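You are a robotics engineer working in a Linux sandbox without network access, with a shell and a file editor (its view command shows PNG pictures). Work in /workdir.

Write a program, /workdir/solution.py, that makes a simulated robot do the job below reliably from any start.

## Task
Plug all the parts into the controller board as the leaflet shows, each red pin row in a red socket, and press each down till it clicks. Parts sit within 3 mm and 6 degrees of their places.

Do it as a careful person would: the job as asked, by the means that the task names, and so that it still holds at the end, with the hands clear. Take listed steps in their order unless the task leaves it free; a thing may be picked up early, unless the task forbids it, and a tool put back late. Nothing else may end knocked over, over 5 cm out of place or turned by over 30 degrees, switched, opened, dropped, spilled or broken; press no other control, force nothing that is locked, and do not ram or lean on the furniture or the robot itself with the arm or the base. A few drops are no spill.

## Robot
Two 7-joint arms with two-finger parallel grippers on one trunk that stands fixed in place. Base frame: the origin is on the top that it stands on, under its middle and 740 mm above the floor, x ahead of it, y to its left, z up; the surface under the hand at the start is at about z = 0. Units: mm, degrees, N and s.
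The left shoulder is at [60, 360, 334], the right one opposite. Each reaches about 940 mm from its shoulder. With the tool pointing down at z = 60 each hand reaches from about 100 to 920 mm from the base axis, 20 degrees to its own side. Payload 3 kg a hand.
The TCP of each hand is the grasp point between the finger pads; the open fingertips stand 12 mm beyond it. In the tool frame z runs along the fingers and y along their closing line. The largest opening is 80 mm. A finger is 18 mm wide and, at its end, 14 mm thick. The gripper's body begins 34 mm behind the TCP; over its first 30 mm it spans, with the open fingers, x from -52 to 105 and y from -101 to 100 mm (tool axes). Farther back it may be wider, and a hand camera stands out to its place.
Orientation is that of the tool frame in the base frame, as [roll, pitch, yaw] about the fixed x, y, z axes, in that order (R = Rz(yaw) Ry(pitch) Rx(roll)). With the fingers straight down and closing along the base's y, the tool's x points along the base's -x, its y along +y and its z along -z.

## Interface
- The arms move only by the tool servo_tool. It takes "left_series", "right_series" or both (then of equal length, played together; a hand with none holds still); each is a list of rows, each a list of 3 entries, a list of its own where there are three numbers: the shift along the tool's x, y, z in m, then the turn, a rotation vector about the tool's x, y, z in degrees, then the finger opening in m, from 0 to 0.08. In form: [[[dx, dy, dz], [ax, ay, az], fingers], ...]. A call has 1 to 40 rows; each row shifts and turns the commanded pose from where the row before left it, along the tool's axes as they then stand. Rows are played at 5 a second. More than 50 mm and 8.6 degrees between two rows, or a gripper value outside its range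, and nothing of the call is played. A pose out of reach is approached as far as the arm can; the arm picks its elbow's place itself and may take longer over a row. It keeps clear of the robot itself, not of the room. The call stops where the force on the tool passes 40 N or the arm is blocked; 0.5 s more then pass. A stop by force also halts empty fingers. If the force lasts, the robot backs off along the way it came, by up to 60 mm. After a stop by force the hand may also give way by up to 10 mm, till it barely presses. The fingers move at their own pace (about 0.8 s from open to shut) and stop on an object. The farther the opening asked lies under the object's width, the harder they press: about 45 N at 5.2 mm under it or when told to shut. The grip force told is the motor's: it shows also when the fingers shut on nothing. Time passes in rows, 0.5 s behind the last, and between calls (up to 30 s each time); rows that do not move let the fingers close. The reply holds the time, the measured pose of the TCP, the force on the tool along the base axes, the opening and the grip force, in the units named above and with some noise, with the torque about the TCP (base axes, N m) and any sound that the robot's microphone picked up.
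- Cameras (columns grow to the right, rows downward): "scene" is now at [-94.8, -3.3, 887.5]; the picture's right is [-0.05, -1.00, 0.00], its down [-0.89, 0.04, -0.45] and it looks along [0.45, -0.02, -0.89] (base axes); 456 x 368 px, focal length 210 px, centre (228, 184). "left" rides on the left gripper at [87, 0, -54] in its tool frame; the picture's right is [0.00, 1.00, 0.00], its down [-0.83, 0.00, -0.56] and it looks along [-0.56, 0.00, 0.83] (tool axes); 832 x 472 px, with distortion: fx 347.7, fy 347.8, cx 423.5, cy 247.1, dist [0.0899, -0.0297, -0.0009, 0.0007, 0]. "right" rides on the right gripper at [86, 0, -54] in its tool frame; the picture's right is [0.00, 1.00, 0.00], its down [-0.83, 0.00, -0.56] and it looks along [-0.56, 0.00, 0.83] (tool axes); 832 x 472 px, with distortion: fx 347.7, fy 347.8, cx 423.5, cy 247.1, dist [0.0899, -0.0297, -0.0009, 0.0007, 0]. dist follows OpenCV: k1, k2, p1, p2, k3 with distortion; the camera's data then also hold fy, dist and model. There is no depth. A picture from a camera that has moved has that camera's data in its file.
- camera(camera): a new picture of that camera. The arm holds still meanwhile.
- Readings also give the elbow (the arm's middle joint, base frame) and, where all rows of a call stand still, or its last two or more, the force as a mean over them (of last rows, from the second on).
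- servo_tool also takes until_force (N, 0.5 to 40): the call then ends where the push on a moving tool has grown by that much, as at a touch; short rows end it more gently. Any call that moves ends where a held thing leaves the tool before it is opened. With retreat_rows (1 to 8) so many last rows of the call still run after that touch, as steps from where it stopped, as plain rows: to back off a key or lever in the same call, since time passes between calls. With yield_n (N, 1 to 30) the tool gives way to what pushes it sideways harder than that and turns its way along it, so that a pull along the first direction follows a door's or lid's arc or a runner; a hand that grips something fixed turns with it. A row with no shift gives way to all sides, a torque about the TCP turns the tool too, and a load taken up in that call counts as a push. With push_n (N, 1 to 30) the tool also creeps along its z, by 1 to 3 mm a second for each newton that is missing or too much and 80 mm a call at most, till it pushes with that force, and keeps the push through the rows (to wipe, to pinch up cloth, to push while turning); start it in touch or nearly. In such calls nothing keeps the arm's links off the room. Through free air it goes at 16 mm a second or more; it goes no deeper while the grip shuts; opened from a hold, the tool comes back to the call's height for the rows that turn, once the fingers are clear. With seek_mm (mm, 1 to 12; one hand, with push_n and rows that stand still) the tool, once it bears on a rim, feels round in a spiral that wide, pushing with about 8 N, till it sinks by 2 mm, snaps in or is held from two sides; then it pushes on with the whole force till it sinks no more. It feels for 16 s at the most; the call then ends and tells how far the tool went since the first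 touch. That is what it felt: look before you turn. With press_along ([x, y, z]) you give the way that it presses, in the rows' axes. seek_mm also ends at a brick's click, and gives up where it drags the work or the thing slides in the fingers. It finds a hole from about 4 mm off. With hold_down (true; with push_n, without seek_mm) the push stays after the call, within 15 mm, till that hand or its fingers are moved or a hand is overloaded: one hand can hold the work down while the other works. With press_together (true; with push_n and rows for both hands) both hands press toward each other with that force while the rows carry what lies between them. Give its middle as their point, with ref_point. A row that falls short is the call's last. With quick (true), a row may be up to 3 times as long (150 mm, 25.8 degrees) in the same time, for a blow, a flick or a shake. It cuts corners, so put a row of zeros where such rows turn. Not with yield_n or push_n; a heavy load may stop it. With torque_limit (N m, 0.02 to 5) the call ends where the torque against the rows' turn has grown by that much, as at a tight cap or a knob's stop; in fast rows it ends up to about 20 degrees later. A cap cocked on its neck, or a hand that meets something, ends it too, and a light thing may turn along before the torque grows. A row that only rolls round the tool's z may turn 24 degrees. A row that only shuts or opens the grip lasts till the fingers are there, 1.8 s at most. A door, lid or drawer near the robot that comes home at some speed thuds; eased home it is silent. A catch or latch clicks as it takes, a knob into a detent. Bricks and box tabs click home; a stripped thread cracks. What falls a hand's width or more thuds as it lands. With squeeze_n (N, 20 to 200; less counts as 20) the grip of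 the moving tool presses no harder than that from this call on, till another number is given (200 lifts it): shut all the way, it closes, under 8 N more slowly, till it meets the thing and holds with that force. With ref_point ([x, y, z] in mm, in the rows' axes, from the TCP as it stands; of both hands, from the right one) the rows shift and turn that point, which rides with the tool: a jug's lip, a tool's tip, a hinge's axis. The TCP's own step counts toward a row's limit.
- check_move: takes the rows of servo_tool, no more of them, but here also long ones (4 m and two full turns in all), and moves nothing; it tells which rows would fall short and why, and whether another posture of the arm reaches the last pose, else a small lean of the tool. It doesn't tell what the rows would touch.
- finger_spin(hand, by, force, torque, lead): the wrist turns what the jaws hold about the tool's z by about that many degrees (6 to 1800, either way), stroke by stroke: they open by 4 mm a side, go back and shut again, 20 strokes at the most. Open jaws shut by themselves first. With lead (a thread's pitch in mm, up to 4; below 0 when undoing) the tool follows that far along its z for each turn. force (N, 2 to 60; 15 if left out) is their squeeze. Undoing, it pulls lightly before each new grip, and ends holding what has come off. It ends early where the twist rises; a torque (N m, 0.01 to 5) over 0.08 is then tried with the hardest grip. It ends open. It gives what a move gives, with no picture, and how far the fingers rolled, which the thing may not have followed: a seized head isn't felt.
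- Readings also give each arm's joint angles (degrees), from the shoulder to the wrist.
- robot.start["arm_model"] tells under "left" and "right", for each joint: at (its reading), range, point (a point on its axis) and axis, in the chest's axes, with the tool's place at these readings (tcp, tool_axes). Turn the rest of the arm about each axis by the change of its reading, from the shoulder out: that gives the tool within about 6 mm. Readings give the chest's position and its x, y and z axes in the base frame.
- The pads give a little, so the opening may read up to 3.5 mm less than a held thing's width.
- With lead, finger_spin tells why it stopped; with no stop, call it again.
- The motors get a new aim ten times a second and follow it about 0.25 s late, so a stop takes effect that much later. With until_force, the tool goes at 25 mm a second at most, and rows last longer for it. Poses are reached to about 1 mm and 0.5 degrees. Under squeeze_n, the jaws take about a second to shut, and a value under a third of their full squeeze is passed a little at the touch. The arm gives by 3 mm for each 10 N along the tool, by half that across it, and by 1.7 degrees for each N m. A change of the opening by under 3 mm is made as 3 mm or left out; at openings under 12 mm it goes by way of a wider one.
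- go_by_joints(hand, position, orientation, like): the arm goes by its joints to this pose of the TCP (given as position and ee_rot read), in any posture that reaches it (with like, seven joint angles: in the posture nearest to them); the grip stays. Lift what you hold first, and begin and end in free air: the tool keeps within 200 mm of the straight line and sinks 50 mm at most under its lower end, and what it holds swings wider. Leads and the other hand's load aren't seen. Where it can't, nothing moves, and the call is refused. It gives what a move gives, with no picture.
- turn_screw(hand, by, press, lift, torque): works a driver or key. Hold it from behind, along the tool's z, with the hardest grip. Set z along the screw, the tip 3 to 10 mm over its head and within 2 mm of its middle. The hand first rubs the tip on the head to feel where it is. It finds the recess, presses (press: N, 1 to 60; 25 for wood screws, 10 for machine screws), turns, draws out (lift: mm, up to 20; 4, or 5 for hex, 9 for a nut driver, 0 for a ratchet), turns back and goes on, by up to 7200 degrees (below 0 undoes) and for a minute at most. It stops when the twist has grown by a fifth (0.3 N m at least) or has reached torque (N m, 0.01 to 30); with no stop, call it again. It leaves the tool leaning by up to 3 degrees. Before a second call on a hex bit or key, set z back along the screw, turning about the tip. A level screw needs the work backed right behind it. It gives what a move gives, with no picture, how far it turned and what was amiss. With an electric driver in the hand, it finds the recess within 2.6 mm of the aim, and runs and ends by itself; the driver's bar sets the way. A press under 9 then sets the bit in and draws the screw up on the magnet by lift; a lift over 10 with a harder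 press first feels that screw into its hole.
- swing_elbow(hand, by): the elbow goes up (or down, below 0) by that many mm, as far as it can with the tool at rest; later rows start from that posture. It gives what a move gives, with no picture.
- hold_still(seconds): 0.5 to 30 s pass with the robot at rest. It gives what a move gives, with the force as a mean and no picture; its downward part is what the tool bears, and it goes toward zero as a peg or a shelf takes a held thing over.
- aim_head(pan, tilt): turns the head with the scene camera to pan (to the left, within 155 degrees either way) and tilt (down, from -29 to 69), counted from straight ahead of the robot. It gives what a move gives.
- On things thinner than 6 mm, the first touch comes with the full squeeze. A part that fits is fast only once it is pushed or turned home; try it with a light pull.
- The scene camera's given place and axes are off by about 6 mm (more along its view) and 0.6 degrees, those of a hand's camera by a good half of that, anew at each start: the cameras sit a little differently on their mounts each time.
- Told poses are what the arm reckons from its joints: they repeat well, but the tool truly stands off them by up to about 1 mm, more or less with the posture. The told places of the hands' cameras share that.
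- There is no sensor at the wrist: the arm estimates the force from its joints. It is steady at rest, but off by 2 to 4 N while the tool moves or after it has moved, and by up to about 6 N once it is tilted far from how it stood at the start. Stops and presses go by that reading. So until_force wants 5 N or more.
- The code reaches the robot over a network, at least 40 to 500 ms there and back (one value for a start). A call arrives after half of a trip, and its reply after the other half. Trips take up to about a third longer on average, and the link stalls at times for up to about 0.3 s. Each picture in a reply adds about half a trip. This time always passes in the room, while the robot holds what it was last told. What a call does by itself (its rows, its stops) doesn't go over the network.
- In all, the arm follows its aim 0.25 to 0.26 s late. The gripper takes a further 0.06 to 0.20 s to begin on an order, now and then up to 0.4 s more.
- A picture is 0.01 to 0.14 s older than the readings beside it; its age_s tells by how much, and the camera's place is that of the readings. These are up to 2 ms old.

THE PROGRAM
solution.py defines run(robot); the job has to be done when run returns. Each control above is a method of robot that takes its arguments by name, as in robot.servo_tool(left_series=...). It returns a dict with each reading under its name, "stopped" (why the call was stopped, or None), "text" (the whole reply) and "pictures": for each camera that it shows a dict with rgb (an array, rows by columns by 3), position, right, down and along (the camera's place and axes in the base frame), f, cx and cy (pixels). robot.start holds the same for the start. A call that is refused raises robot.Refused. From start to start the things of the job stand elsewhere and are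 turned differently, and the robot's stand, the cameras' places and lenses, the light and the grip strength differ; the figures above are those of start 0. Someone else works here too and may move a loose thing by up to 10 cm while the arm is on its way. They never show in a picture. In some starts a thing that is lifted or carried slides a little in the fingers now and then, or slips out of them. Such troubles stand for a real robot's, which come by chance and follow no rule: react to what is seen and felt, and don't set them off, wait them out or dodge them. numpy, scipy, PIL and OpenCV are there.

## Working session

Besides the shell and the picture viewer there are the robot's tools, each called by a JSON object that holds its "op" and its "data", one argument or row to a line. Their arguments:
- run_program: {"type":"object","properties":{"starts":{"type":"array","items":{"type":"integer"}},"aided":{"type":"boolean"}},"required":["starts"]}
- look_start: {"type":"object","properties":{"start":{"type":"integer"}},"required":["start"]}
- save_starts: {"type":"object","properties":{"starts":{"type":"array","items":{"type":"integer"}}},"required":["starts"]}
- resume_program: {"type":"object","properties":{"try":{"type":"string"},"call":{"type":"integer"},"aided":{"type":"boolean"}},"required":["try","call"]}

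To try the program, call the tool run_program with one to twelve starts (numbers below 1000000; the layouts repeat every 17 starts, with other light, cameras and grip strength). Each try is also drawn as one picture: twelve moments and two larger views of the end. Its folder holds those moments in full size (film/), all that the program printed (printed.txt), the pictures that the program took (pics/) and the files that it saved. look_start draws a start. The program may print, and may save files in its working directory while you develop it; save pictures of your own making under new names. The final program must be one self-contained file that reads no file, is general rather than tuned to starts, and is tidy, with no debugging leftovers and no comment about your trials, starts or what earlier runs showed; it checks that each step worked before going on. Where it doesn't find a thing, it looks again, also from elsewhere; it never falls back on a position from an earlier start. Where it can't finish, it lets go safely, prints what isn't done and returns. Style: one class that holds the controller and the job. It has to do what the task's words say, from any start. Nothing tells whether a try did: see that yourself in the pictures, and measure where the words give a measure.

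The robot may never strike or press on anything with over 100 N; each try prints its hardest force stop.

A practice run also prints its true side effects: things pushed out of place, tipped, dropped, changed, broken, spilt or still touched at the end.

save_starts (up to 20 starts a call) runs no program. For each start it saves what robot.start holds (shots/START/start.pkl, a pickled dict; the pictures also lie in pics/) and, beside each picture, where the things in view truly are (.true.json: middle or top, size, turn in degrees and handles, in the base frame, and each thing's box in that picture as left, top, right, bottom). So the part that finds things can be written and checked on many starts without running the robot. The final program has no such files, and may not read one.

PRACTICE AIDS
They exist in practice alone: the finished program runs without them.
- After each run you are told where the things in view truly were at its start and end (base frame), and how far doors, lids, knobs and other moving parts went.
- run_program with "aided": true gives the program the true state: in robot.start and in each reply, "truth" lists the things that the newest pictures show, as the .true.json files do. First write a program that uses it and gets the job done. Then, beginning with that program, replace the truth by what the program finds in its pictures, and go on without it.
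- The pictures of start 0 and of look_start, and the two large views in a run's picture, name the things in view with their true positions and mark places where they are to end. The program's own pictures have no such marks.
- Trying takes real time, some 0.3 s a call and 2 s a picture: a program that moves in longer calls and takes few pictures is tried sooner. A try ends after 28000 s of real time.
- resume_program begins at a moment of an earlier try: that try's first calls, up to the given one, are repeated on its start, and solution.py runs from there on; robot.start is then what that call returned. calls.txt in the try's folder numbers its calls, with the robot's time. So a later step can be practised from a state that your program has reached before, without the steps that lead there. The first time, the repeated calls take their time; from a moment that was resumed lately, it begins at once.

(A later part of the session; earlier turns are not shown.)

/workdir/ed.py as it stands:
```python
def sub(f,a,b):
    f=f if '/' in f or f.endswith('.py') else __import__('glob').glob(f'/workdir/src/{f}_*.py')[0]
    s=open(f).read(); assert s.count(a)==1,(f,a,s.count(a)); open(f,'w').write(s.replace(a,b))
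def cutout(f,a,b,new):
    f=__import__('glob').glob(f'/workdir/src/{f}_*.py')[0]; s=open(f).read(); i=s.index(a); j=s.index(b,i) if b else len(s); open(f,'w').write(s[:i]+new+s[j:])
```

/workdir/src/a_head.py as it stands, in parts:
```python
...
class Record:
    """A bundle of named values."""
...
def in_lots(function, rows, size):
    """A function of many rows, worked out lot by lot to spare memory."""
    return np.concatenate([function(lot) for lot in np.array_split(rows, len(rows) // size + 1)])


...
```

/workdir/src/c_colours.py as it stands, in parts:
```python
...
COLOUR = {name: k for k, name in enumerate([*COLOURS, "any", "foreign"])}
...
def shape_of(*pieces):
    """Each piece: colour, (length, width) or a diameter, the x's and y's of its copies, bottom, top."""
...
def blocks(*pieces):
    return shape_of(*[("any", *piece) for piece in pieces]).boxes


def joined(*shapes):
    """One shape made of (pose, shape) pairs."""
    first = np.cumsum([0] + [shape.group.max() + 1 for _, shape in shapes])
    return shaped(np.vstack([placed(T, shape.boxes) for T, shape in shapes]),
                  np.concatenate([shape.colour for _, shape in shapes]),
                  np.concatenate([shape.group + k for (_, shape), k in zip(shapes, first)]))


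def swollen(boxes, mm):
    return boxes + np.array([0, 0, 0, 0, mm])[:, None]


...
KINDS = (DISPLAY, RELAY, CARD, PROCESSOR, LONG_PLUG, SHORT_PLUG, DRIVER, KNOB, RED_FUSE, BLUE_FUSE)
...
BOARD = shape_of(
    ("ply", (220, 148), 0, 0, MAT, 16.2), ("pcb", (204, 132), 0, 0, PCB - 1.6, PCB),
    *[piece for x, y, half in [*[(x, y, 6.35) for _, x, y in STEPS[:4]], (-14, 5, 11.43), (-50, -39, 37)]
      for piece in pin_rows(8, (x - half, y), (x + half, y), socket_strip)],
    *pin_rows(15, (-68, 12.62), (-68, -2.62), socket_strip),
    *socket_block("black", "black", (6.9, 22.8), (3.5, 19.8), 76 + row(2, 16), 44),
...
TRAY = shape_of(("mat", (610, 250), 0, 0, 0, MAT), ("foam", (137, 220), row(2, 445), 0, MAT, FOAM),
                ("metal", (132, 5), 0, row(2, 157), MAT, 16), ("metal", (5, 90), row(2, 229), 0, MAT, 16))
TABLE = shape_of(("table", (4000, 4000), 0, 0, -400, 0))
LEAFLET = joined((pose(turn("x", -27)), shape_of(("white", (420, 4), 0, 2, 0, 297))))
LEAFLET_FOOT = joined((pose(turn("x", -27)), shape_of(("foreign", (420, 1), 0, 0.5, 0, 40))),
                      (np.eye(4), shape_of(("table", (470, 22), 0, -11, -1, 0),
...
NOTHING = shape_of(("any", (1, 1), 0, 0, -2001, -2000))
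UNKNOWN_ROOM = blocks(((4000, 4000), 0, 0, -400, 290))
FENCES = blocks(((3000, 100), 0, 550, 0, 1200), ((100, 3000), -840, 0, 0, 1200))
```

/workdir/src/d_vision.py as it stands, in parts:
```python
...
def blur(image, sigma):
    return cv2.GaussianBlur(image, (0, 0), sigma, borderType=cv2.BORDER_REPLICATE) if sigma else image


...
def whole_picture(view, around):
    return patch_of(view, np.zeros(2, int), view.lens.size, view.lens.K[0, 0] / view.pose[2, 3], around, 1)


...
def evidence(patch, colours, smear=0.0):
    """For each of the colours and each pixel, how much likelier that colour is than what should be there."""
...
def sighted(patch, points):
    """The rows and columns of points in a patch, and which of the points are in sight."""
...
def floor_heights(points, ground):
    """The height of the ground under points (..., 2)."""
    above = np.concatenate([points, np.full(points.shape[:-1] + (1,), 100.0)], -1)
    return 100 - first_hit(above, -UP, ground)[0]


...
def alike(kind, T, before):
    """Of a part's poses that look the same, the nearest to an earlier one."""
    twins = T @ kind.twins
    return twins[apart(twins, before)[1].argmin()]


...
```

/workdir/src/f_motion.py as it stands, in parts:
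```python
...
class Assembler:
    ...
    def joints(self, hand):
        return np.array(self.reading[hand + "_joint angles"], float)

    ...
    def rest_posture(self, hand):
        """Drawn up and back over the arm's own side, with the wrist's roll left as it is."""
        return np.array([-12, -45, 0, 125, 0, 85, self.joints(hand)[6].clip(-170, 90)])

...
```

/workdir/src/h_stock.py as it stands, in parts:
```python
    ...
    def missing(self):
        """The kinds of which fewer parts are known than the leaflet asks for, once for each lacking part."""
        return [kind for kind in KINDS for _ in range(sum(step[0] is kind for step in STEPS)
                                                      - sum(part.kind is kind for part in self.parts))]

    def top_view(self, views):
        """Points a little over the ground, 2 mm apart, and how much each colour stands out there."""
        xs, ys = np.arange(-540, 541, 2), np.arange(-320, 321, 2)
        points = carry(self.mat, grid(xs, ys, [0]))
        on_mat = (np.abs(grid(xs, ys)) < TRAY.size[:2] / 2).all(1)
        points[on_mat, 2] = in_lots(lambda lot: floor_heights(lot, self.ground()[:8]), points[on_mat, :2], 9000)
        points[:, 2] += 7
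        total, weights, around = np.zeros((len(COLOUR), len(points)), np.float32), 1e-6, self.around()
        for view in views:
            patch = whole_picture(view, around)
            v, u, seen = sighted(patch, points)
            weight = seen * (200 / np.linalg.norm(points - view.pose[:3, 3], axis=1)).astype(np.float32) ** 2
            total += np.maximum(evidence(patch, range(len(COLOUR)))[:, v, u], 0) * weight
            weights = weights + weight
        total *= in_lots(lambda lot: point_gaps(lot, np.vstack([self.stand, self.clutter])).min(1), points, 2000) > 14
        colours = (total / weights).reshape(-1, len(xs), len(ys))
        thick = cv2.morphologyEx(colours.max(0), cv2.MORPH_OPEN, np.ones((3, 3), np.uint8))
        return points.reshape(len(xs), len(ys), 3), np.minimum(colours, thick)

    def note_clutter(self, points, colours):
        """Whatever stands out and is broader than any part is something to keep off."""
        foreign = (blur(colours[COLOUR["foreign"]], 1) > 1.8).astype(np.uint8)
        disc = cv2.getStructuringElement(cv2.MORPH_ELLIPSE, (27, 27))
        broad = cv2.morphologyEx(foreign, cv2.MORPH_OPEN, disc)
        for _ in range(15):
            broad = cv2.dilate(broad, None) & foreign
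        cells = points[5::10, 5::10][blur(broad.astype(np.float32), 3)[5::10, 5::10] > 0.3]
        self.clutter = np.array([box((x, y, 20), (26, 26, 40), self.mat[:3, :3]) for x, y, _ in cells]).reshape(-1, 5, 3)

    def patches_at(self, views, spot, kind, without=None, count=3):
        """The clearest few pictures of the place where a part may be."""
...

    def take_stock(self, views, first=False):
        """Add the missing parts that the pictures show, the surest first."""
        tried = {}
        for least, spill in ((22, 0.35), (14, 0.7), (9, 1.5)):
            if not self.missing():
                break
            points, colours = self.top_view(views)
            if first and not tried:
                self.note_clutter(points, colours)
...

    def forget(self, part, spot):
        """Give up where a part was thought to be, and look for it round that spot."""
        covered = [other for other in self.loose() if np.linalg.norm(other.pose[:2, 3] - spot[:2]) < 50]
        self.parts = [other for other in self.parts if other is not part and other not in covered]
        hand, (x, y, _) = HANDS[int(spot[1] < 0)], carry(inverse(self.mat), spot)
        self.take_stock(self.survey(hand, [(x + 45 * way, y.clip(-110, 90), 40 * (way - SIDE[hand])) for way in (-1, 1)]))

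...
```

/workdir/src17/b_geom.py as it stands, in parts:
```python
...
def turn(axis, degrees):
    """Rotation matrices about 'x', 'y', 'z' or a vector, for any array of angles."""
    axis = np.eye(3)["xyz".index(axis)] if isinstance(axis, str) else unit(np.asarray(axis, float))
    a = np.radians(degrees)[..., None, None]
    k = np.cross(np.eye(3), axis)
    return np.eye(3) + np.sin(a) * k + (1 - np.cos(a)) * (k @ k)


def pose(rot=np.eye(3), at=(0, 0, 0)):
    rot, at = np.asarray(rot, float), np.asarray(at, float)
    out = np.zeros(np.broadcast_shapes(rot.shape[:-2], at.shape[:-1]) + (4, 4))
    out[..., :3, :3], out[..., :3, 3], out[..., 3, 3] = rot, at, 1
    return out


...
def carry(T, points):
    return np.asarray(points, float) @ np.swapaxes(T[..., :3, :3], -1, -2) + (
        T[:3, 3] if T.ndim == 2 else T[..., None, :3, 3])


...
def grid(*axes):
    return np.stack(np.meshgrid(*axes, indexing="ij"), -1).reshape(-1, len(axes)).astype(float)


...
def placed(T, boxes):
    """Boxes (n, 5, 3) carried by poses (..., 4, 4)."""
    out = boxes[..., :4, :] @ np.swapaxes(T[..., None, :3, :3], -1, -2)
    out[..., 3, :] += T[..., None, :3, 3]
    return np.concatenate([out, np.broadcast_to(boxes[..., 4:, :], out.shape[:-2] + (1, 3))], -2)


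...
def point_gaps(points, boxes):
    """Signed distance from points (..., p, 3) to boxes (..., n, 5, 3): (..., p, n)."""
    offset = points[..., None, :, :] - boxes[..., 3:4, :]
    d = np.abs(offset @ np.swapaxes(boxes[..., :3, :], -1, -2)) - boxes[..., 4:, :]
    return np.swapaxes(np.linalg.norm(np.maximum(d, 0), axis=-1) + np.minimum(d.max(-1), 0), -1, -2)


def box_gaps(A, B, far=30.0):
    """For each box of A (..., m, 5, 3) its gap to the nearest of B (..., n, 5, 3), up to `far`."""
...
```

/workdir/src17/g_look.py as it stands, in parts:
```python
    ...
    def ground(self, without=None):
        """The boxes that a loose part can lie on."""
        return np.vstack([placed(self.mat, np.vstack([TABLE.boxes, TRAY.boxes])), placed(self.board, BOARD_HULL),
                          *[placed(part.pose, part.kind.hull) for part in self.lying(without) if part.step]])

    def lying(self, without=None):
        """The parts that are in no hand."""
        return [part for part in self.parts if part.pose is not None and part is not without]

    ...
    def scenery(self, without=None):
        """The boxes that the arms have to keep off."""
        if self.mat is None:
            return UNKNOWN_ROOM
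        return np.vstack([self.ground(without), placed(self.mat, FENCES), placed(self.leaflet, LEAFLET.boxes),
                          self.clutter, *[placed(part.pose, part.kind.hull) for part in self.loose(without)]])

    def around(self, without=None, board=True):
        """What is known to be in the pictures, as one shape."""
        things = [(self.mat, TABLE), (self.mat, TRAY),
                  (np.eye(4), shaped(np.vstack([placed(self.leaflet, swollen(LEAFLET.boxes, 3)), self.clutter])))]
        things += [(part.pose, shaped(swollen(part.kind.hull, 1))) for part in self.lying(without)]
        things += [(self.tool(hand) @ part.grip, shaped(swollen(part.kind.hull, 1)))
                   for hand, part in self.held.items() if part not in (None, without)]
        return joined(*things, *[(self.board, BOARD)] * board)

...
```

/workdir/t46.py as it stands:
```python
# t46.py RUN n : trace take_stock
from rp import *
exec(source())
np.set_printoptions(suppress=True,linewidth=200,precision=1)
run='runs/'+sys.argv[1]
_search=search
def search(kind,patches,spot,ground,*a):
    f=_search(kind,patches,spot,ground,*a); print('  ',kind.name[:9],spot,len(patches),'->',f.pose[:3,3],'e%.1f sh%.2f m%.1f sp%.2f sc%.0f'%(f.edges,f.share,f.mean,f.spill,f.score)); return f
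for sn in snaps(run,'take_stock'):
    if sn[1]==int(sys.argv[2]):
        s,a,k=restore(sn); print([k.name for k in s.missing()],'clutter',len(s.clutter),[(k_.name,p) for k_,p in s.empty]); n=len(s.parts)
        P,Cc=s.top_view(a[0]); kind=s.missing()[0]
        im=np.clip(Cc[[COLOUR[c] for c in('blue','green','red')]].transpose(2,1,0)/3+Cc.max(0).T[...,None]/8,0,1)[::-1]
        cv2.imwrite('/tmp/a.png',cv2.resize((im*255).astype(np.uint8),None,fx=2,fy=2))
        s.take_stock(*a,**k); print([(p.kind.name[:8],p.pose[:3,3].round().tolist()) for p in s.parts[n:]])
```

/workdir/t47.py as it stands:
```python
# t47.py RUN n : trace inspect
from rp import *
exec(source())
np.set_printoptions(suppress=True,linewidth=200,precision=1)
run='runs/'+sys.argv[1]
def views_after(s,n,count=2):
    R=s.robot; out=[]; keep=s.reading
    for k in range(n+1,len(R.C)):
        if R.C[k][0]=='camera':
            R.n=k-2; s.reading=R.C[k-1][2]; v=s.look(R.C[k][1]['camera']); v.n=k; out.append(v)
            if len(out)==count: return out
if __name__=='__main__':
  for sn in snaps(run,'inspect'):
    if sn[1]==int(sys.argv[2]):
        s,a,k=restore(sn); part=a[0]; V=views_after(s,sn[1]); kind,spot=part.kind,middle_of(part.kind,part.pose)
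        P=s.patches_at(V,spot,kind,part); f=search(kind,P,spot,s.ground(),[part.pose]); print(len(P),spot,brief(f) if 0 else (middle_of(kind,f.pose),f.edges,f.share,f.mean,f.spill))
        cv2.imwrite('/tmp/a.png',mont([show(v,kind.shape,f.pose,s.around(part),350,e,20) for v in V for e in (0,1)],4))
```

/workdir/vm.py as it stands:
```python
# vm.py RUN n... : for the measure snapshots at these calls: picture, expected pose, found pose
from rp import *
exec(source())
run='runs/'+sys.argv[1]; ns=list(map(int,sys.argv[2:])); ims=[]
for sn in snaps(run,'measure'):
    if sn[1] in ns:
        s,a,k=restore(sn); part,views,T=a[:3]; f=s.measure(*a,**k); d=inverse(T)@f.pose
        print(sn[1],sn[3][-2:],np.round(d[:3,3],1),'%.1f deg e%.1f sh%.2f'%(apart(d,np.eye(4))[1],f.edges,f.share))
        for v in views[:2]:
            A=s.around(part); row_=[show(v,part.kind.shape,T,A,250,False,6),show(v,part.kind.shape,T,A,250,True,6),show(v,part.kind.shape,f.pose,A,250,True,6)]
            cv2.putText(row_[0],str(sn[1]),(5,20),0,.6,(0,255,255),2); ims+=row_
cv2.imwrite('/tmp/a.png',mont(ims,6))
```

View /tmp/a.png

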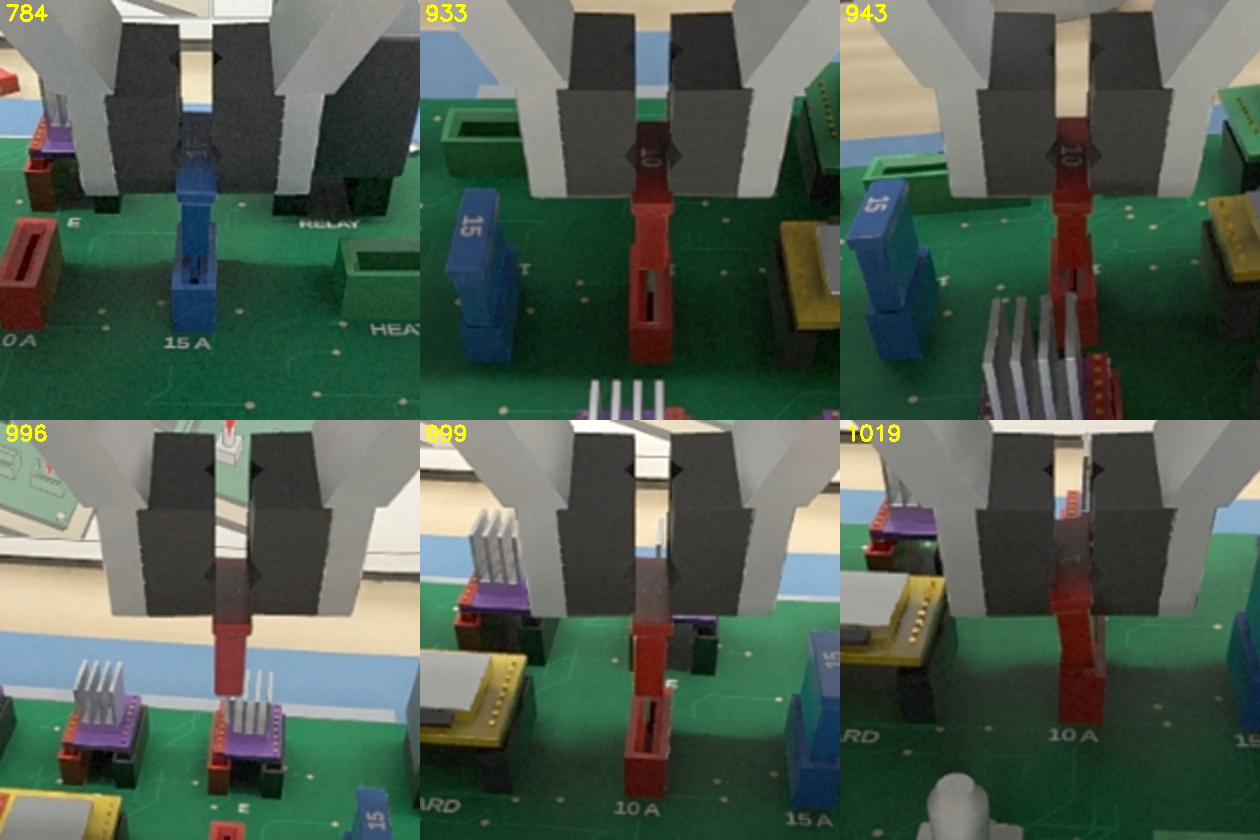

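```bash
cd /workdir
cat > /tmp/p6.py <<'E'
from ed import *
sub('c','''FENCES = blocks(((3000, 100), 0, 550, 0, 1200), ((100, 3000), -840, 0, 0, 1200))''',
'''FENCES = blocks(((3000, 100), 0, 435, 0, 1200), ((100, 3000), -730, 0, 0, 1200))''')
sub('c','''LEAFLET = joined((pose(turn("x", -27)), shape_of(("white", (420, 4), 0, 2, 0, 297))))
''','''LEAFLET = np.vstack([placed(pose(turn("x", -27)), blocks(((420, 4), 0, 2, 0, 297))),
                     blocks(((420, 190), 0, 100, 0, 6), ((420, 90), 0, 150, 0, 200))])
''')
sub('g','placed(self.leaflet, LEAFLET.boxes)','placed(self.leaflet, LEAFLET)')
sub('g','swollen(LEAFLET.boxes, 3)','swollen(LEAFLET, 3)')
sub('f','''        return np.array([-12, -45, 0, 125, 0, 85, self.joints(hand)[6].clip(-170, 90)])''',
'''        walls = NOTHING.boxes if self.mat is None else placed(self.mat, FENCES[1:])
        outward = np.clip((point_gaps(self.arms[hand].shoulder[None], walls).min() - 165) / 6, 0, 12)
        return np.array([-outward, -45, 0, 125, 0, 85, self.joints(hand)[6].clip(-170, 90)])''')
cutout('h','    def top_view(','    def note_clutter','''    def top_view(self, views):
        """Points a little over the ground, 2 mm apart, and how much each colour stands out there."""
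        xs, ys = np.arange(-540, 541, 2), np.arange(-320, 321, 2)
        points = carry(self.mat, grid(xs, ys, [0]))
        on_mat = (np.abs(grid(xs, ys)) < TRAY.size[:2] / 2).all(1)
        floors = np.vstack([placed(self.mat, TRAY.boxes), placed(self.board, swollen(BOARD.boxes[1:2], 3))])
        points[on_mat, 2] = in_lots(lambda lot: floor_heights(lot, floors), points[on_mat, :2], 9000).clip(0)
        points[:, 2] += 7
        total, weights, around = np.zeros((len(COLOUR), len(points)), np.float32), 1e-6, self.around()
        for view in views:
            patch = whole_picture(view, around)
            v, u, seen = sighted(patch, points)
            weight = seen * (200 / np.linalg.norm(points - view.pose[:3, 3], axis=1)).astype(np.float32) ** 2
            total += np.maximum(evidence(patch, range(len(COLOUR)))[:, v, u], 0) * weight
            weights = weights + weight
        taken = np.vstack([swollen(np.vstack([self.stand, self.clutter]), 12), placed(self.leaflet, swollen(LEAFLET, 3))])
        total *= in_lots(lambda lot: point_gaps(lot, taken).min(1), points, 2000) > 2
        colours = (total / weights).reshape(-1, len(xs), len(ys))
        thick = cv2.morphologyEx(colours.max(0), cv2.MORPH_OPEN, np.ones((3, 3), np.uint8))
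        return points.reshape(len(xs), len(ys), 3), np.minimum(colours, thick)

''')
cutout('h','    def take_stock(','    def forget','''    def likely_spots(self, points, colours, share):
        """Pairs of a missing kind and a cell where its colours stand out; the kinds may share their cells."""
        heats, spots = {}, []
        for kind in [kind for kind in KINDS if kind in self.missing()]:
            heat = blur(colours[kind.shape.palette].max(0) + colours[kind.shape.colour[0]], kind.shape.size.max() / 10)
            for spot in [spot for other, spot in self.empty if other is kind]:
                heat[np.linalg.norm(points[..., :2] - spot[:2], axis=-1) < 10] = 0
            for _ in range(self.missing().count(kind) + 2):
                peak = np.unravel_index(heat.argmax(), heat.shape)
                spots += [(kind, peak)] if heat[peak] > 0.4 else []
                heat[np.linalg.norm(points - points[peak], axis=-1) < 0.8 * kind.shape.size.max()] = 0
            heats[kind] = heat
        for _, peak in spots[:] if share else ():
            for kind, heat in heats.items():
                spots += [(kind, peak)] if heat[peak] > 0.4 else []
                heat[np.linalg.norm(points - points[peak], axis=-1) < 12] = 0
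        return spots

    def take_stock(self, views, first=False):
        """Add the missing parts that the pictures show, the surest first."""
        tried = {}
        for least, spill in ((22, 0.35), (14, 0.7), (9, 1.5)):
            if not self.missing():
                break
            points, colours = self.top_view(views)
            if first and not tried:
                self.note_clutter(points, colours)
                points, colours = self.top_view(views)
            spots = self.likely_spots(points, colours, share=len(self.missing()) < 6)
            for kind, peak in spots:
                if (kind, peak) not in tried:
                    patches = self.patches_at(views, points[peak], kind)
                    tried[kind, peak] = patches and search(kind, patches, points[peak], self.ground())
            offers = [(kind, tried[kind, peak]) for kind, peak in spots if tried[kind, peak]]
            for kind, found in sorted(offers, key=lambda offer: -offer[1].edges - offer[1].score / 60):
                others = np.vstack([NOTHING.boxes, *[placed(part.pose, part.kind.hull) for part in self.lying()]])
                if (kind in self.missing() and found.edges > least and found.spill < min(spill, found.mean + 0.4)
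                        and box_gaps(placed(found.pose, kind.hull), others).min() > -2):
                    self.parts.append(Record(kind=kind, pose=alike(kind, found.pose, self.board), lead=0.0,
                                             grip=None, hold=None, step=None, clicked=False, tries=0))

''')
E
PYTHONPATH=. python3 /tmp/p6.py; export OMP_NUM_THREADS=1 OPENBLAS_NUM_THREADS=1; (python3 t46.py 017_start52 308;  python3 t46.py 017_start49 1008; python3 t46.py 017_start46 350) > /tmp/o0 & (python3 t46.py 017_start49 40 | tail -12; python3 t46.py 017_start51 430) > /tmp/o1; wait; cat /tmp/o0 /tmp/o1
```

```text
['card reader'] clutter 37 []
   card read [349.8  37.7  34.2] 2 -> [344.4  42.   30.2] e82.2 sh0.73 m2.1 sp0.06 sc1320
   card read [335.8  53.7  34.1] 2 -> [344.7  42.2  30.8] e72.7 sh0.70 m2.1 sp0.10 sc1324
   card read [357.8  57.7  34.2] 2 -> [346.3  42.1  35.8] e47.7 sh0.62 m2.1 sp0.15 sc1088
[('card rea', [344.0, 42.0, 30.0])]
['short terminal plug'] clutter 40 []
   short ter [295.5 -97.8  17.1] 2 -> [ 294.7 -102.    17.4] e26.6 sh0.75 m2.3 sp0.06 sc589
   short ter [220.7 276.   17.1] 1 -> [211.1 296.   32.3] e0.7 sh0.74 m-1.6 sp0.64 sc-2
   short ter [218.7 240.   17.1] 1 -> [214.  270.6  33.3] e0.9 sh0.31 m-1.6 sp1.36 sc-23
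[('short te', [295.0, -102.0, 17.0])]
['processor'] clutter 39 []
   processor [230.2 344.   17.3] 2 -> [229.9 337.2   7.7] e13.1 sh0.73 m0.7 sp0.30 sc30
   processor [290.2 344.1  17.3] 2 -> [302.4 337.1   7.5] e10.9 sh0.83 m1.1 sp0.18 sc54
[('processo', [230.0, 337.0, 8.0])]
   short ter [454.3 374.3   7.2] 2 -> [455.6 378.1 -15. ] e0.0 sh0.00 m1.0 sp0.22 sc0
   stepper d [300.5 274.1  26.2] 3 -> [303.3 278.7  18.3] e18.4 sh0.33 m1.0 sp0.58 sc427
   knob [454.3 374.3   7.2] 2 -> [460.  370.9 -11.4] e3.7 sh0.15 m0.9 sp0.04 sc193
   knob [ 243.1 -158.    26.2] 3 -> [ 245.7 -152.1   18.4] e21.9 sh0.50 m0.7 sp0.00 sc449
   knob [302.5 278.1  26.2] 3 -> [307.2 280.8  13.3] e4.1 sh0.26 m1.1 sp0.30 sc127
   blue fuse [417.  -99.8  17.2] 3 -> [ 411.3 -104.    12.1] e37.7 sh0.68 m2.0 sp0.09 sc752
   blue fuse [300.5 256.1  26.2] 3 -> [296.  260.   18.8] e15.0 sh0.55 m0.9 sp0.94 sc150
   blue fuse [396.4 332.2  17.2] 2 -> [399.7 337.3  12.3] e8.2 sh0.43 m1.7 sp0.64 sc295
   stepper d [404.4 332.2  17.2] 2 -> [401.5 337.6  16.1] e17.8 sh0.52 m0.8 sp0.56 sc295
   stepper d [ 465.3 -259.7    7.2] 3 -> [ 456.  -252.4    3.3] e12.9 sh0.37 m0.1 sp1.04 sc10
   stepper d [372.4 332.2  17.2] 2 -> [383.3 336.1  25. ] e16.9 sh0.48 m0.5 sp0.45 sc182
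[('display', [247.0, 262.0, 19.0]), ('relay', [489.0, -98.0, 13.0]), ('long ter', [300.0, -153.0, 19.0]), ('stepper ', [363.0, 181.0, 19.0]), ('stepper ', [432.0, 184.0, 18.0]), ('short te', [109.0, -186.0, 7.0]), ('stepper ', [350.0, 364.0, 8.0]), ('red fuse', [356.0, -138.0, 19.0]), ('processo', [303.0, 268.0, 18.0]), ('blue fus', [411.0, -104.0, 12.0]), ('knob', [246.0, -152.0, 18.0]), ('short te', [318.0, -350.0, 7.0]), ('card rea', [450.0, 382.0, 3.0]), ('stepper ', [402.0, 338.0, 16.0])]
['card reader'] clutter 47 []
   card read [352.6  84.2  34.3] 2 -> [376.2  85.   34.7] e3.6 sh0.43 m-2.1 sp0.37 sc-86
   card read [ 300.8 -143.8   26.5] 1 -> [ 297.2 -141.8   36.5] e24.8 sh0.50 m-1.9 sp0.08 sc-423
   card read [368.6  70.2  34.3] 2 -> [374.6  93.1  36. ] e2.6 sh0.47 m-2.6 sp0.34 sc-98
[]
```

```bash
cd /workdir && wc -l src/*.py
```

```text
    38 src/a_head.py
   260 src/b_geom.py
   199 src/c_colours.py
   412 src/d_vision.py
   156 src/e_grips.py
   223 src/f_motion.py
   194 src/g_look.py
   138 src/h_stock.py
   223 src/i_handle.py
   206 src/j_job.py
     3 src/z_run.py
  2052 total
```

```bash
cd /workdir && cat src/a_head.py src/b_geom.py
```

```text
"""Plugs the parts of a controller kit into its board, in the order of the leaflet.

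The hand cameras find the board and the parts by drawing box models of them into the pictures.
Each part is picked up as it lies, passed to the other hand if it has to be turned, lined up with
its socket by sight and pressed down until it clicks. Lengths are in mm and angles in degrees.
"""
import re
from contextlib import suppress
from functools import cache

import cv2
import numpy as np
from scipy.ndimage import gaussian_filter
from scipy.optimize import least_squares
from scipy.sparse.csgraph import dijkstra
from scipy.spatial import ConvexHull
from scipy.spatial.transform import Rotation


class Record:
    """A bundle of named values."""

    def __init__(self, **values):
        vars(self).update(values)


class Setback(Exception):
    """A step did not work out."""


def in_lots(function, rows, size):
    """A function of many rows, worked out lot by lot to spare memory."""
    return np.concatenate([function(lot) for lot in np.array_split(rows, len(rows) // size + 1)])


def need(condition, trouble):
    if not condition:
        raise Setback(trouble)
# ---------------------------------------------------------------------------------------------
# Geometry. Poses are 4 x 4 matrices in mm. A box is a 5 x 3 array: its axes, middle, half sizes.
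# ---------------------------------------------------------------------------------------------
UP = np.array([0, 0, 1.0])


def unit(v):
    return v / np.maximum(np.linalg.norm(v, axis=-1, keepdims=True), 1e-9)


def turn(axis, degrees):
    """Rotation matrices about 'x', 'y', 'z' or a vector, for any array of angles."""
    axis = np.eye(3)["xyz".index(axis)] if isinstance(axis, str) else unit(np.asarray(axis, float))
    a = np.radians(degrees)[..., None, None]
    k = np.cross(np.eye(3), axis)
    return np.eye(3) + np.sin(a) * k + (1 - np.cos(a)) * (k @ k)


def pose(rot=np.eye(3), at=(0, 0, 0)):
    rot, at = np.asarray(rot, float), np.asarray(at, float)
    out = np.zeros(np.broadcast_shapes(rot.shape[:-2], at.shape[:-1]) + (4, 4))
    out[..., :3, :3], out[..., :3, 3], out[..., 3, 3] = rot, at, 1
    return out


def shift(x=0.0, y=0.0, z=0.0):
    return pose(at=np.stack(np.broadcast_arrays(x, y, z), -1))


def inverse(T):
    return np.linalg.inv(T)


def carry(T, points):
    return np.asarray(points, float) @ np.swapaxes(T[..., :3, :3], -1, -2) + (
        T[:3, 3] if T.ndim == 2 else T[..., None, :3, 3])


def twist(six):
    """The pose made of a shift and a rotation vector (radians)."""
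    six = np.asarray(six, float)
    return pose(Rotation.from_rotvec(six[..., 3:]).as_matrix(), six[..., :3])


def untwist(T):
    return np.concatenate([T[..., :3, 3], Rotation.from_matrix(T[..., :3, :3]).as_rotvec()], -1)


def upright(T):
    """The upright pose nearest to T."""
    return pose(turn("z", np.degrees(np.arctan2(T[1, 0], T[0, 0]))), T[:3, 3])


def apart(A, B):
    """Distance (mm) and angle (degrees) between poses."""
    trace = (A[..., :3, :3] * B[..., :3, :3]).sum((-1, -2))
    return (np.linalg.norm(A[..., :3, 3] - B[..., :3, 3], axis=-1),
            np.degrees(np.arccos(np.clip((trace - 1) / 2, -1, 1))))


def angle(a, b):
    return np.degrees(np.arccos(np.clip((unit(a) * unit(b)).sum(-1), -1, 1)))


def angle_about(axis, a, b):
    return np.degrees(np.arctan2((np.cross(a, b) * axis).sum(-1), (a * b).sum(-1)))


def grid(*axes):
    return np.stack(np.meshgrid(*axes, indexing="ij"), -1).reshape(-1, len(axes)).astype(float)


def sphere_points(n):
    z = 1 - (2 * np.arange(n) + 1) / n
    a = np.arange(n) * np.pi * (3 - 5 ** 0.5)
    return np.stack([np.sqrt(1 - z * z) * np.cos(a), np.sqrt(1 - z * z) * np.sin(a), z], -1)


def facing(directions):
    """Rotations whose z axes are the given directions."""
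    z = unit(directions)
    x = unit(np.cross(np.where(np.abs(z[..., 1:2]) < 0.9, [0, 1.0, 0], [1.0, 0, 0]), z))
    return np.stack([x, np.cross(z, x), z], -1)


def box(middle, size, rot=np.eye(3)):
    return np.vstack([rot.T, middle, np.divide(size, 2)])


def placed(T, boxes):
    """Boxes (n, 5, 3) carried by poses (..., 4, 4)."""
    out = boxes[..., :4, :] @ np.swapaxes(T[..., None, :3, :3], -1, -2)
    out[..., 3, :] += T[..., None, :3, 3]
    return np.concatenate([out, np.broadcast_to(boxes[..., 4:, :], out.shape[:-2] + (1, 3))], -2)


def corners(boxes):
    signs = grid((-1, 1), (-1, 1), (-1, 1))
    return boxes[..., 3:4, :] + (signs * boxes[..., 4:, :]) @ boxes[..., :3, :]


def point_gaps(points, boxes):
    """Signed distance from points (..., p, 3) to boxes (..., n, 5, 3): (..., p, n)."""
    offset = points[..., None, :, :] - boxes[..., 3:4, :]
    d = np.abs(offset @ np.swapaxes(boxes[..., :3, :], -1, -2)) - boxes[..., 4:, :]
    return np.swapaxes(np.linalg.norm(np.maximum(d, 0), axis=-1) + np.minimum(d.max(-1), 0), -1, -2)


def box_gaps(A, B, far=30.0):
    """For each box of A (..., m, 5, 3) its gap to the nearest of B (..., n, 5, 3), up to `far`."""
    near = point_gaps(A[..., 3, :], B) - np.linalg.norm(A[..., 4, :], axis=-1)[..., None] < far
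    out = np.full(near.shape, far)
    a = np.broadcast_to(A[..., :, None, :, :], near.shape + (5, 3))[near]
    b = np.broadcast_to(B[..., None, :, :, :], near.shape + (5, 3))[near]
    R = a[:, :3] @ np.swapaxes(b[:, :3], 1, 2)
    t, ha, hb, S = np.einsum("nij,nj->ni", a[:, :3], b[:, 3] - a[:, 3]), a[:, 4], b[:, 4], np.abs(R)
    gap = np.maximum((np.abs(t) - ha - np.einsum("nij,nj->ni", S, hb)).max(1),
                     (np.abs(np.einsum("nij,ni->nj", R, t)) - hb - np.einsum("nij,ni->nj", S, ha)).max(1))
    close = gap < far
    R, t, ha, hb, S = R[close], t[close, :, None], ha[close, :, None], hb[close, None], S[close]
    i, j = [1, 2, 0], [2, 0, 1]
    edge = (np.abs(t[:, j] * R[:, i] - t[:, i] * R[:, j]) - ha[:, i] * S[:, j] - ha[:, j] * S[:, i]
            - hb[:, :, i] * S[:, :, j] - hb[:, :, j] * S[:, :, i])
    edge = np.where(S < 0.999, edge / np.sqrt(np.maximum(1 - R * R, 1e-6)), -np.inf)
    gap[close] = np.maximum(gap[close], edge.max((1, 2), initial=-np.inf))
    out[near] = np.minimum(gap, far)
    return out.min(-1, initial=far)


def first_hit(origins, rays, boxes):
    """How far along each ray (..., 3) the first box lies, in lengths of the ray, and which it is."""
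    o = np.einsum("nij,...nj->...ni", boxes[:, :3], origins[..., None, :] - boxes[:, 3])
    d = np.einsum("nij,...j->...ni", boxes[:, :3], rays) + 1e-9
    t1, t2 = (-boxes[:, 4] - o) / d, (boxes[:, 4] - o) / d
    enter, leave = np.minimum(t1, t2).max(-1), np.maximum(t1, t2).min(-1)
    t = np.where((enter < leave) & (leave > 0), enter, np.inf)
    return t.min(-1), t.argmin(-1)


# ---------------------------------------------------------------------------------------------
# The arms and hands
# ---------------------------------------------------------------------------------------------
DOWN = np.diag([-1.0, 1.0, -1.0])
LOOKING_DOWN = np.array([[0, 1.0, 0], [1, 0, 0], [0, 0, -1]])
TIP = 12.0
PALM = np.array([box((0, 0, -52), (42, 208, 36)), box((0, 0, -90), (52, 208, 42)),
                 box((-40, 0, -60), (24, 32, 36)), box((90, 0, -63), (28, 26, 26), turn("y", -34)),
                 box((52, 0, -81), (62, 10, 12), turn("y", -22)), box((0, 55, -133), (50, 76, 40))])
FINGER = np.array([box((0, 7, 3.3), (18, 14, 17.4)), box((0, 16, -13), (20, 8, 22), turn("x", 28)),
                   box((0, 19, -28), (22, 15, 13))])
PAD_COVERS = np.array([box((0, 17.5, -14), (21, 14, 20), turn("x", 28)), box((0, 0, 2), (17, 5, 13))])


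def hand_boxes(opening):
    """The two pads, the four finger shanks and the hand's body, in the tool frame."""
    side = shift(y=np.asarray(opening, float) / 2)
    one, other = placed(side, FINGER), placed(pose(turn("z", 180)) @ side, FINGER)
    palm = np.broadcast_to(PALM, one.shape[:-3] + PALM.shape)
    return np.concatenate([one[..., :1, :, :], other[..., :1, :, :], one[..., 1:, :, :],
                           other[..., 1:, :, :], palm], -3)


def read_arm(start, hand):
    """Link lengths and joint senses of an arm whose joints turn about z, y, z, y, z, y, z."""
    model = start["arm_model"][hand]
    p, axis, tool_z = np.array(model["point"]), np.array(model["axis"]), np.array(model["tool_axes"][2])
    along = np.array([axis[0, 2], 1, axis[2] @ (p[2] - p[1]), 1, axis[4] @ (p[4] - p[3]), 1, axis[6] @ tool_z])
    reach = np.array(model["tcp"]) - p[4]
    return Record(shoulder=p[0] + start["chest position"], sense=np.sign(along), range=np.array(model["range"]),
                  upper=np.linalg.norm(p[2] - p[1]), offset=np.linalg.norm(p[3] - p[2]),
                  fore=abs(axis[4] @ (p[4] - p[3])), wrist=np.linalg.norm(np.cross(reach, tool_z)),
                  tool=reach @ tool_z)


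def stand_boxes(arms, radius, toe):
    """The head's mast, and the arms' columns of that radius on feet that reach `toe` ahead of them."""
    boxes = [box((12, 0, 60), (120, 120, 120)), box((-10, 0, 450), (60, 60, 900), turn("y", -6))]
    for x, y, z in [arm.shoulder for arm in arms.values()]:
        boxes.append(box((x + (toe - 157) / 2, y, 25), (toe + 157, 190, 50)))
        boxes += [box((x, y, z / 2), (2 * radius, 0.35 * radius, z), turn("z", a)) for a in range(0, 180, 20)]
    return np.array(boxes)


def arm_shape(arm, q):
    """For joint angles (n, 7): the tool's poses and the middles of the balls of ARM_RADII."""
    R, frames = np.eye(3), []
    for axis, a in zip("zyzyzyz", (q * arm.sense).T):
        R = R @ turn(axis, a)
        frames.append(R)
    elbow = arm.shoulder + frames[2] @ [arm.offset, 0, arm.upper]
    wrist = elbow + frames[3] @ [-arm.offset, 0, arm.fore]
    neck = wrist + frames[5] @ [-arm.wrist, 0, 0]
    balls = ([arm.shoulder + frames[0] @ [0, y, 0] for y in (-65, 65)]
             + [arm.shoulder + frames[2] @ [0, 0, z] for z in (130, 220)]
             + [elbow + frames[3] @ [0, y, 0] for y in (-50, 50)]
             + [wrist + frames[4] @ p for p in ([0, 0, -270], [0, 0, -190], [0, 55, -100], [0, -55, -100],
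                                                [0, 75, 0], [0, -75, 0], [0, 0, 0])]
             + [neck + R @ [0, 0, z] for z in (-20, 30, 70)])
    return pose(R, neck + R[..., 2] * arm.tool), np.stack(balls, -2)


ARM_RADII = np.array([65, 65, 65, 65, 62, 62, 62, 60, 45, 45, 55, 55, 60, 52, 50, 50.0])


def solve_arm(arm, tools, steps=72):
    """All postures that reach the tool poses (n, 4, 4): joint angles and the index of the pose."""
    swing = np.arange(steps)[:, None] * 2 * np.pi / steps
    x, y, z7, at = (np.repeat(tools[:, None, :3, k], steps, 1) for k in range(4))
    out = np.cos(swing) * x + np.sin(swing) * y
    reach = at - arm.tool * z7 - arm.wrist * out - arm.shoulder
    bend = np.radians(np.arange(arm.range[3, 1], 30, -1.0))
    ahead = arm.fore + arm.upper * np.cos(bend) + arm.offset * np.sin(bend)
    aside = arm.offset * (np.cos(bend) - 1) - arm.upper * np.sin(bend)
    spans, span = np.hypot(ahead, aside), np.linalg.norm(reach, axis=-1)
    bend, ahead, aside = (np.interp(span, spans, v)[..., None] for v in (bend, ahead, aside))
    m, n = (reach * out).sum(-1, keepdims=True), (reach * z7).sum(-1, keepdims=True)
    ok = (ahead < np.hypot(m, n))[..., 0] & (span > spans[0]) & (span < spans[-1])
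    index = np.nonzero(ok)[0]
    y, z7, out, reach, bend, ahead, aside, m, n = (v[ok] for v in (y, z7, out, reach, bend, ahead, aside, m, n))
    left, found = np.array([0, 1.0, 0]), []
    for side in (1, -1):
        lean = np.arctan2(n, m) + side * np.arccos(ahead / np.hypot(m, n))
        z5 = np.cos(lean) * out + np.sin(lean) * z7
        x5 = (reach - ahead * z5) / aside
        z3 = np.cos(bend) * z5 - np.sin(bend) * x5
        for flip in (1, -1):
            axes = [left, UP, flip * unit(np.cross(UP, z3)), z3, np.cross(z5, x5), z5, np.cross(out, z7), z7, y]
            found.append(np.stack([angle_about(axes[k + 1], axes[k], axes[k + 2]) for k in range(7)], -1))
    middle = arm.range.mean(1)
    q = (np.vstack(found) * arm.sense - middle + 180) % 360 - 180 + middle
    ok = ((q > arm.range[:, 0] + 3) & (q < arm.range[:, 1] - 3)).all(1)
    return q[ok], np.tile(index, 4)[ok]


def follow(arm, q, tool):
    """The posture in which the arm ends when its tool is led in a straight line to a pose."""
    start = arm_shape(arm, q[None])[0][0]
    way = untwist(inverse(start) @ tool)
    steps = int(max(np.linalg.norm(way[:3]) / 15, np.linalg.norm(way[3:]) / 0.08)) + 1
    scale, path = np.array([1, 1, 1, 300, 300, 300]), []
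    for share in np.minimum(np.arange(1, steps + 3) / steps, 1):
        T = arm_shape(arm, q + np.vstack([np.zeros(7), 0.1 * np.eye(7)]))[0]
        errors = untwist(inverse(T[0]) @ np.concatenate([T[1:], (start @ twist(way * share))[None]])) * scale
        J = errors[:7].T / 0.1
        q = q + J.T @ np.linalg.solve(J @ J.T + 0.01 * np.eye(6), errors[7])
        q = np.clip(q, arm.range[:, 0] + 1, arm.range[:, 1] - 1)
        path.append(q)
    miss = apart(arm_shape(arm, q[None])[0][0], tool)
    return np.array(path) if miss[0] < 1 and miss[1] < 0.5 else None


def awkwardness(arm, q):
    """What a posture costs, in seconds of travel that are worth spending to avoid it."""
    room = np.minimum(q - arm.range[:, 0], arm.range[:, 1] - q)
    margin = np.array([25, 25, 25, 14, 25, 22, 20])
    return (6 * (np.maximum(0, 1 - room / margin) ** 2).sum(-1) + (q[..., 2] / 55) ** 2
            + (q[..., 0] / 85) ** 4 + (q[..., 4] / 130) ** 2 + (np.maximum(0, 55 - q[..., 3]) / 15) ** 2
            + np.maximum(0, 8 - q[..., 5]) / 5)
```

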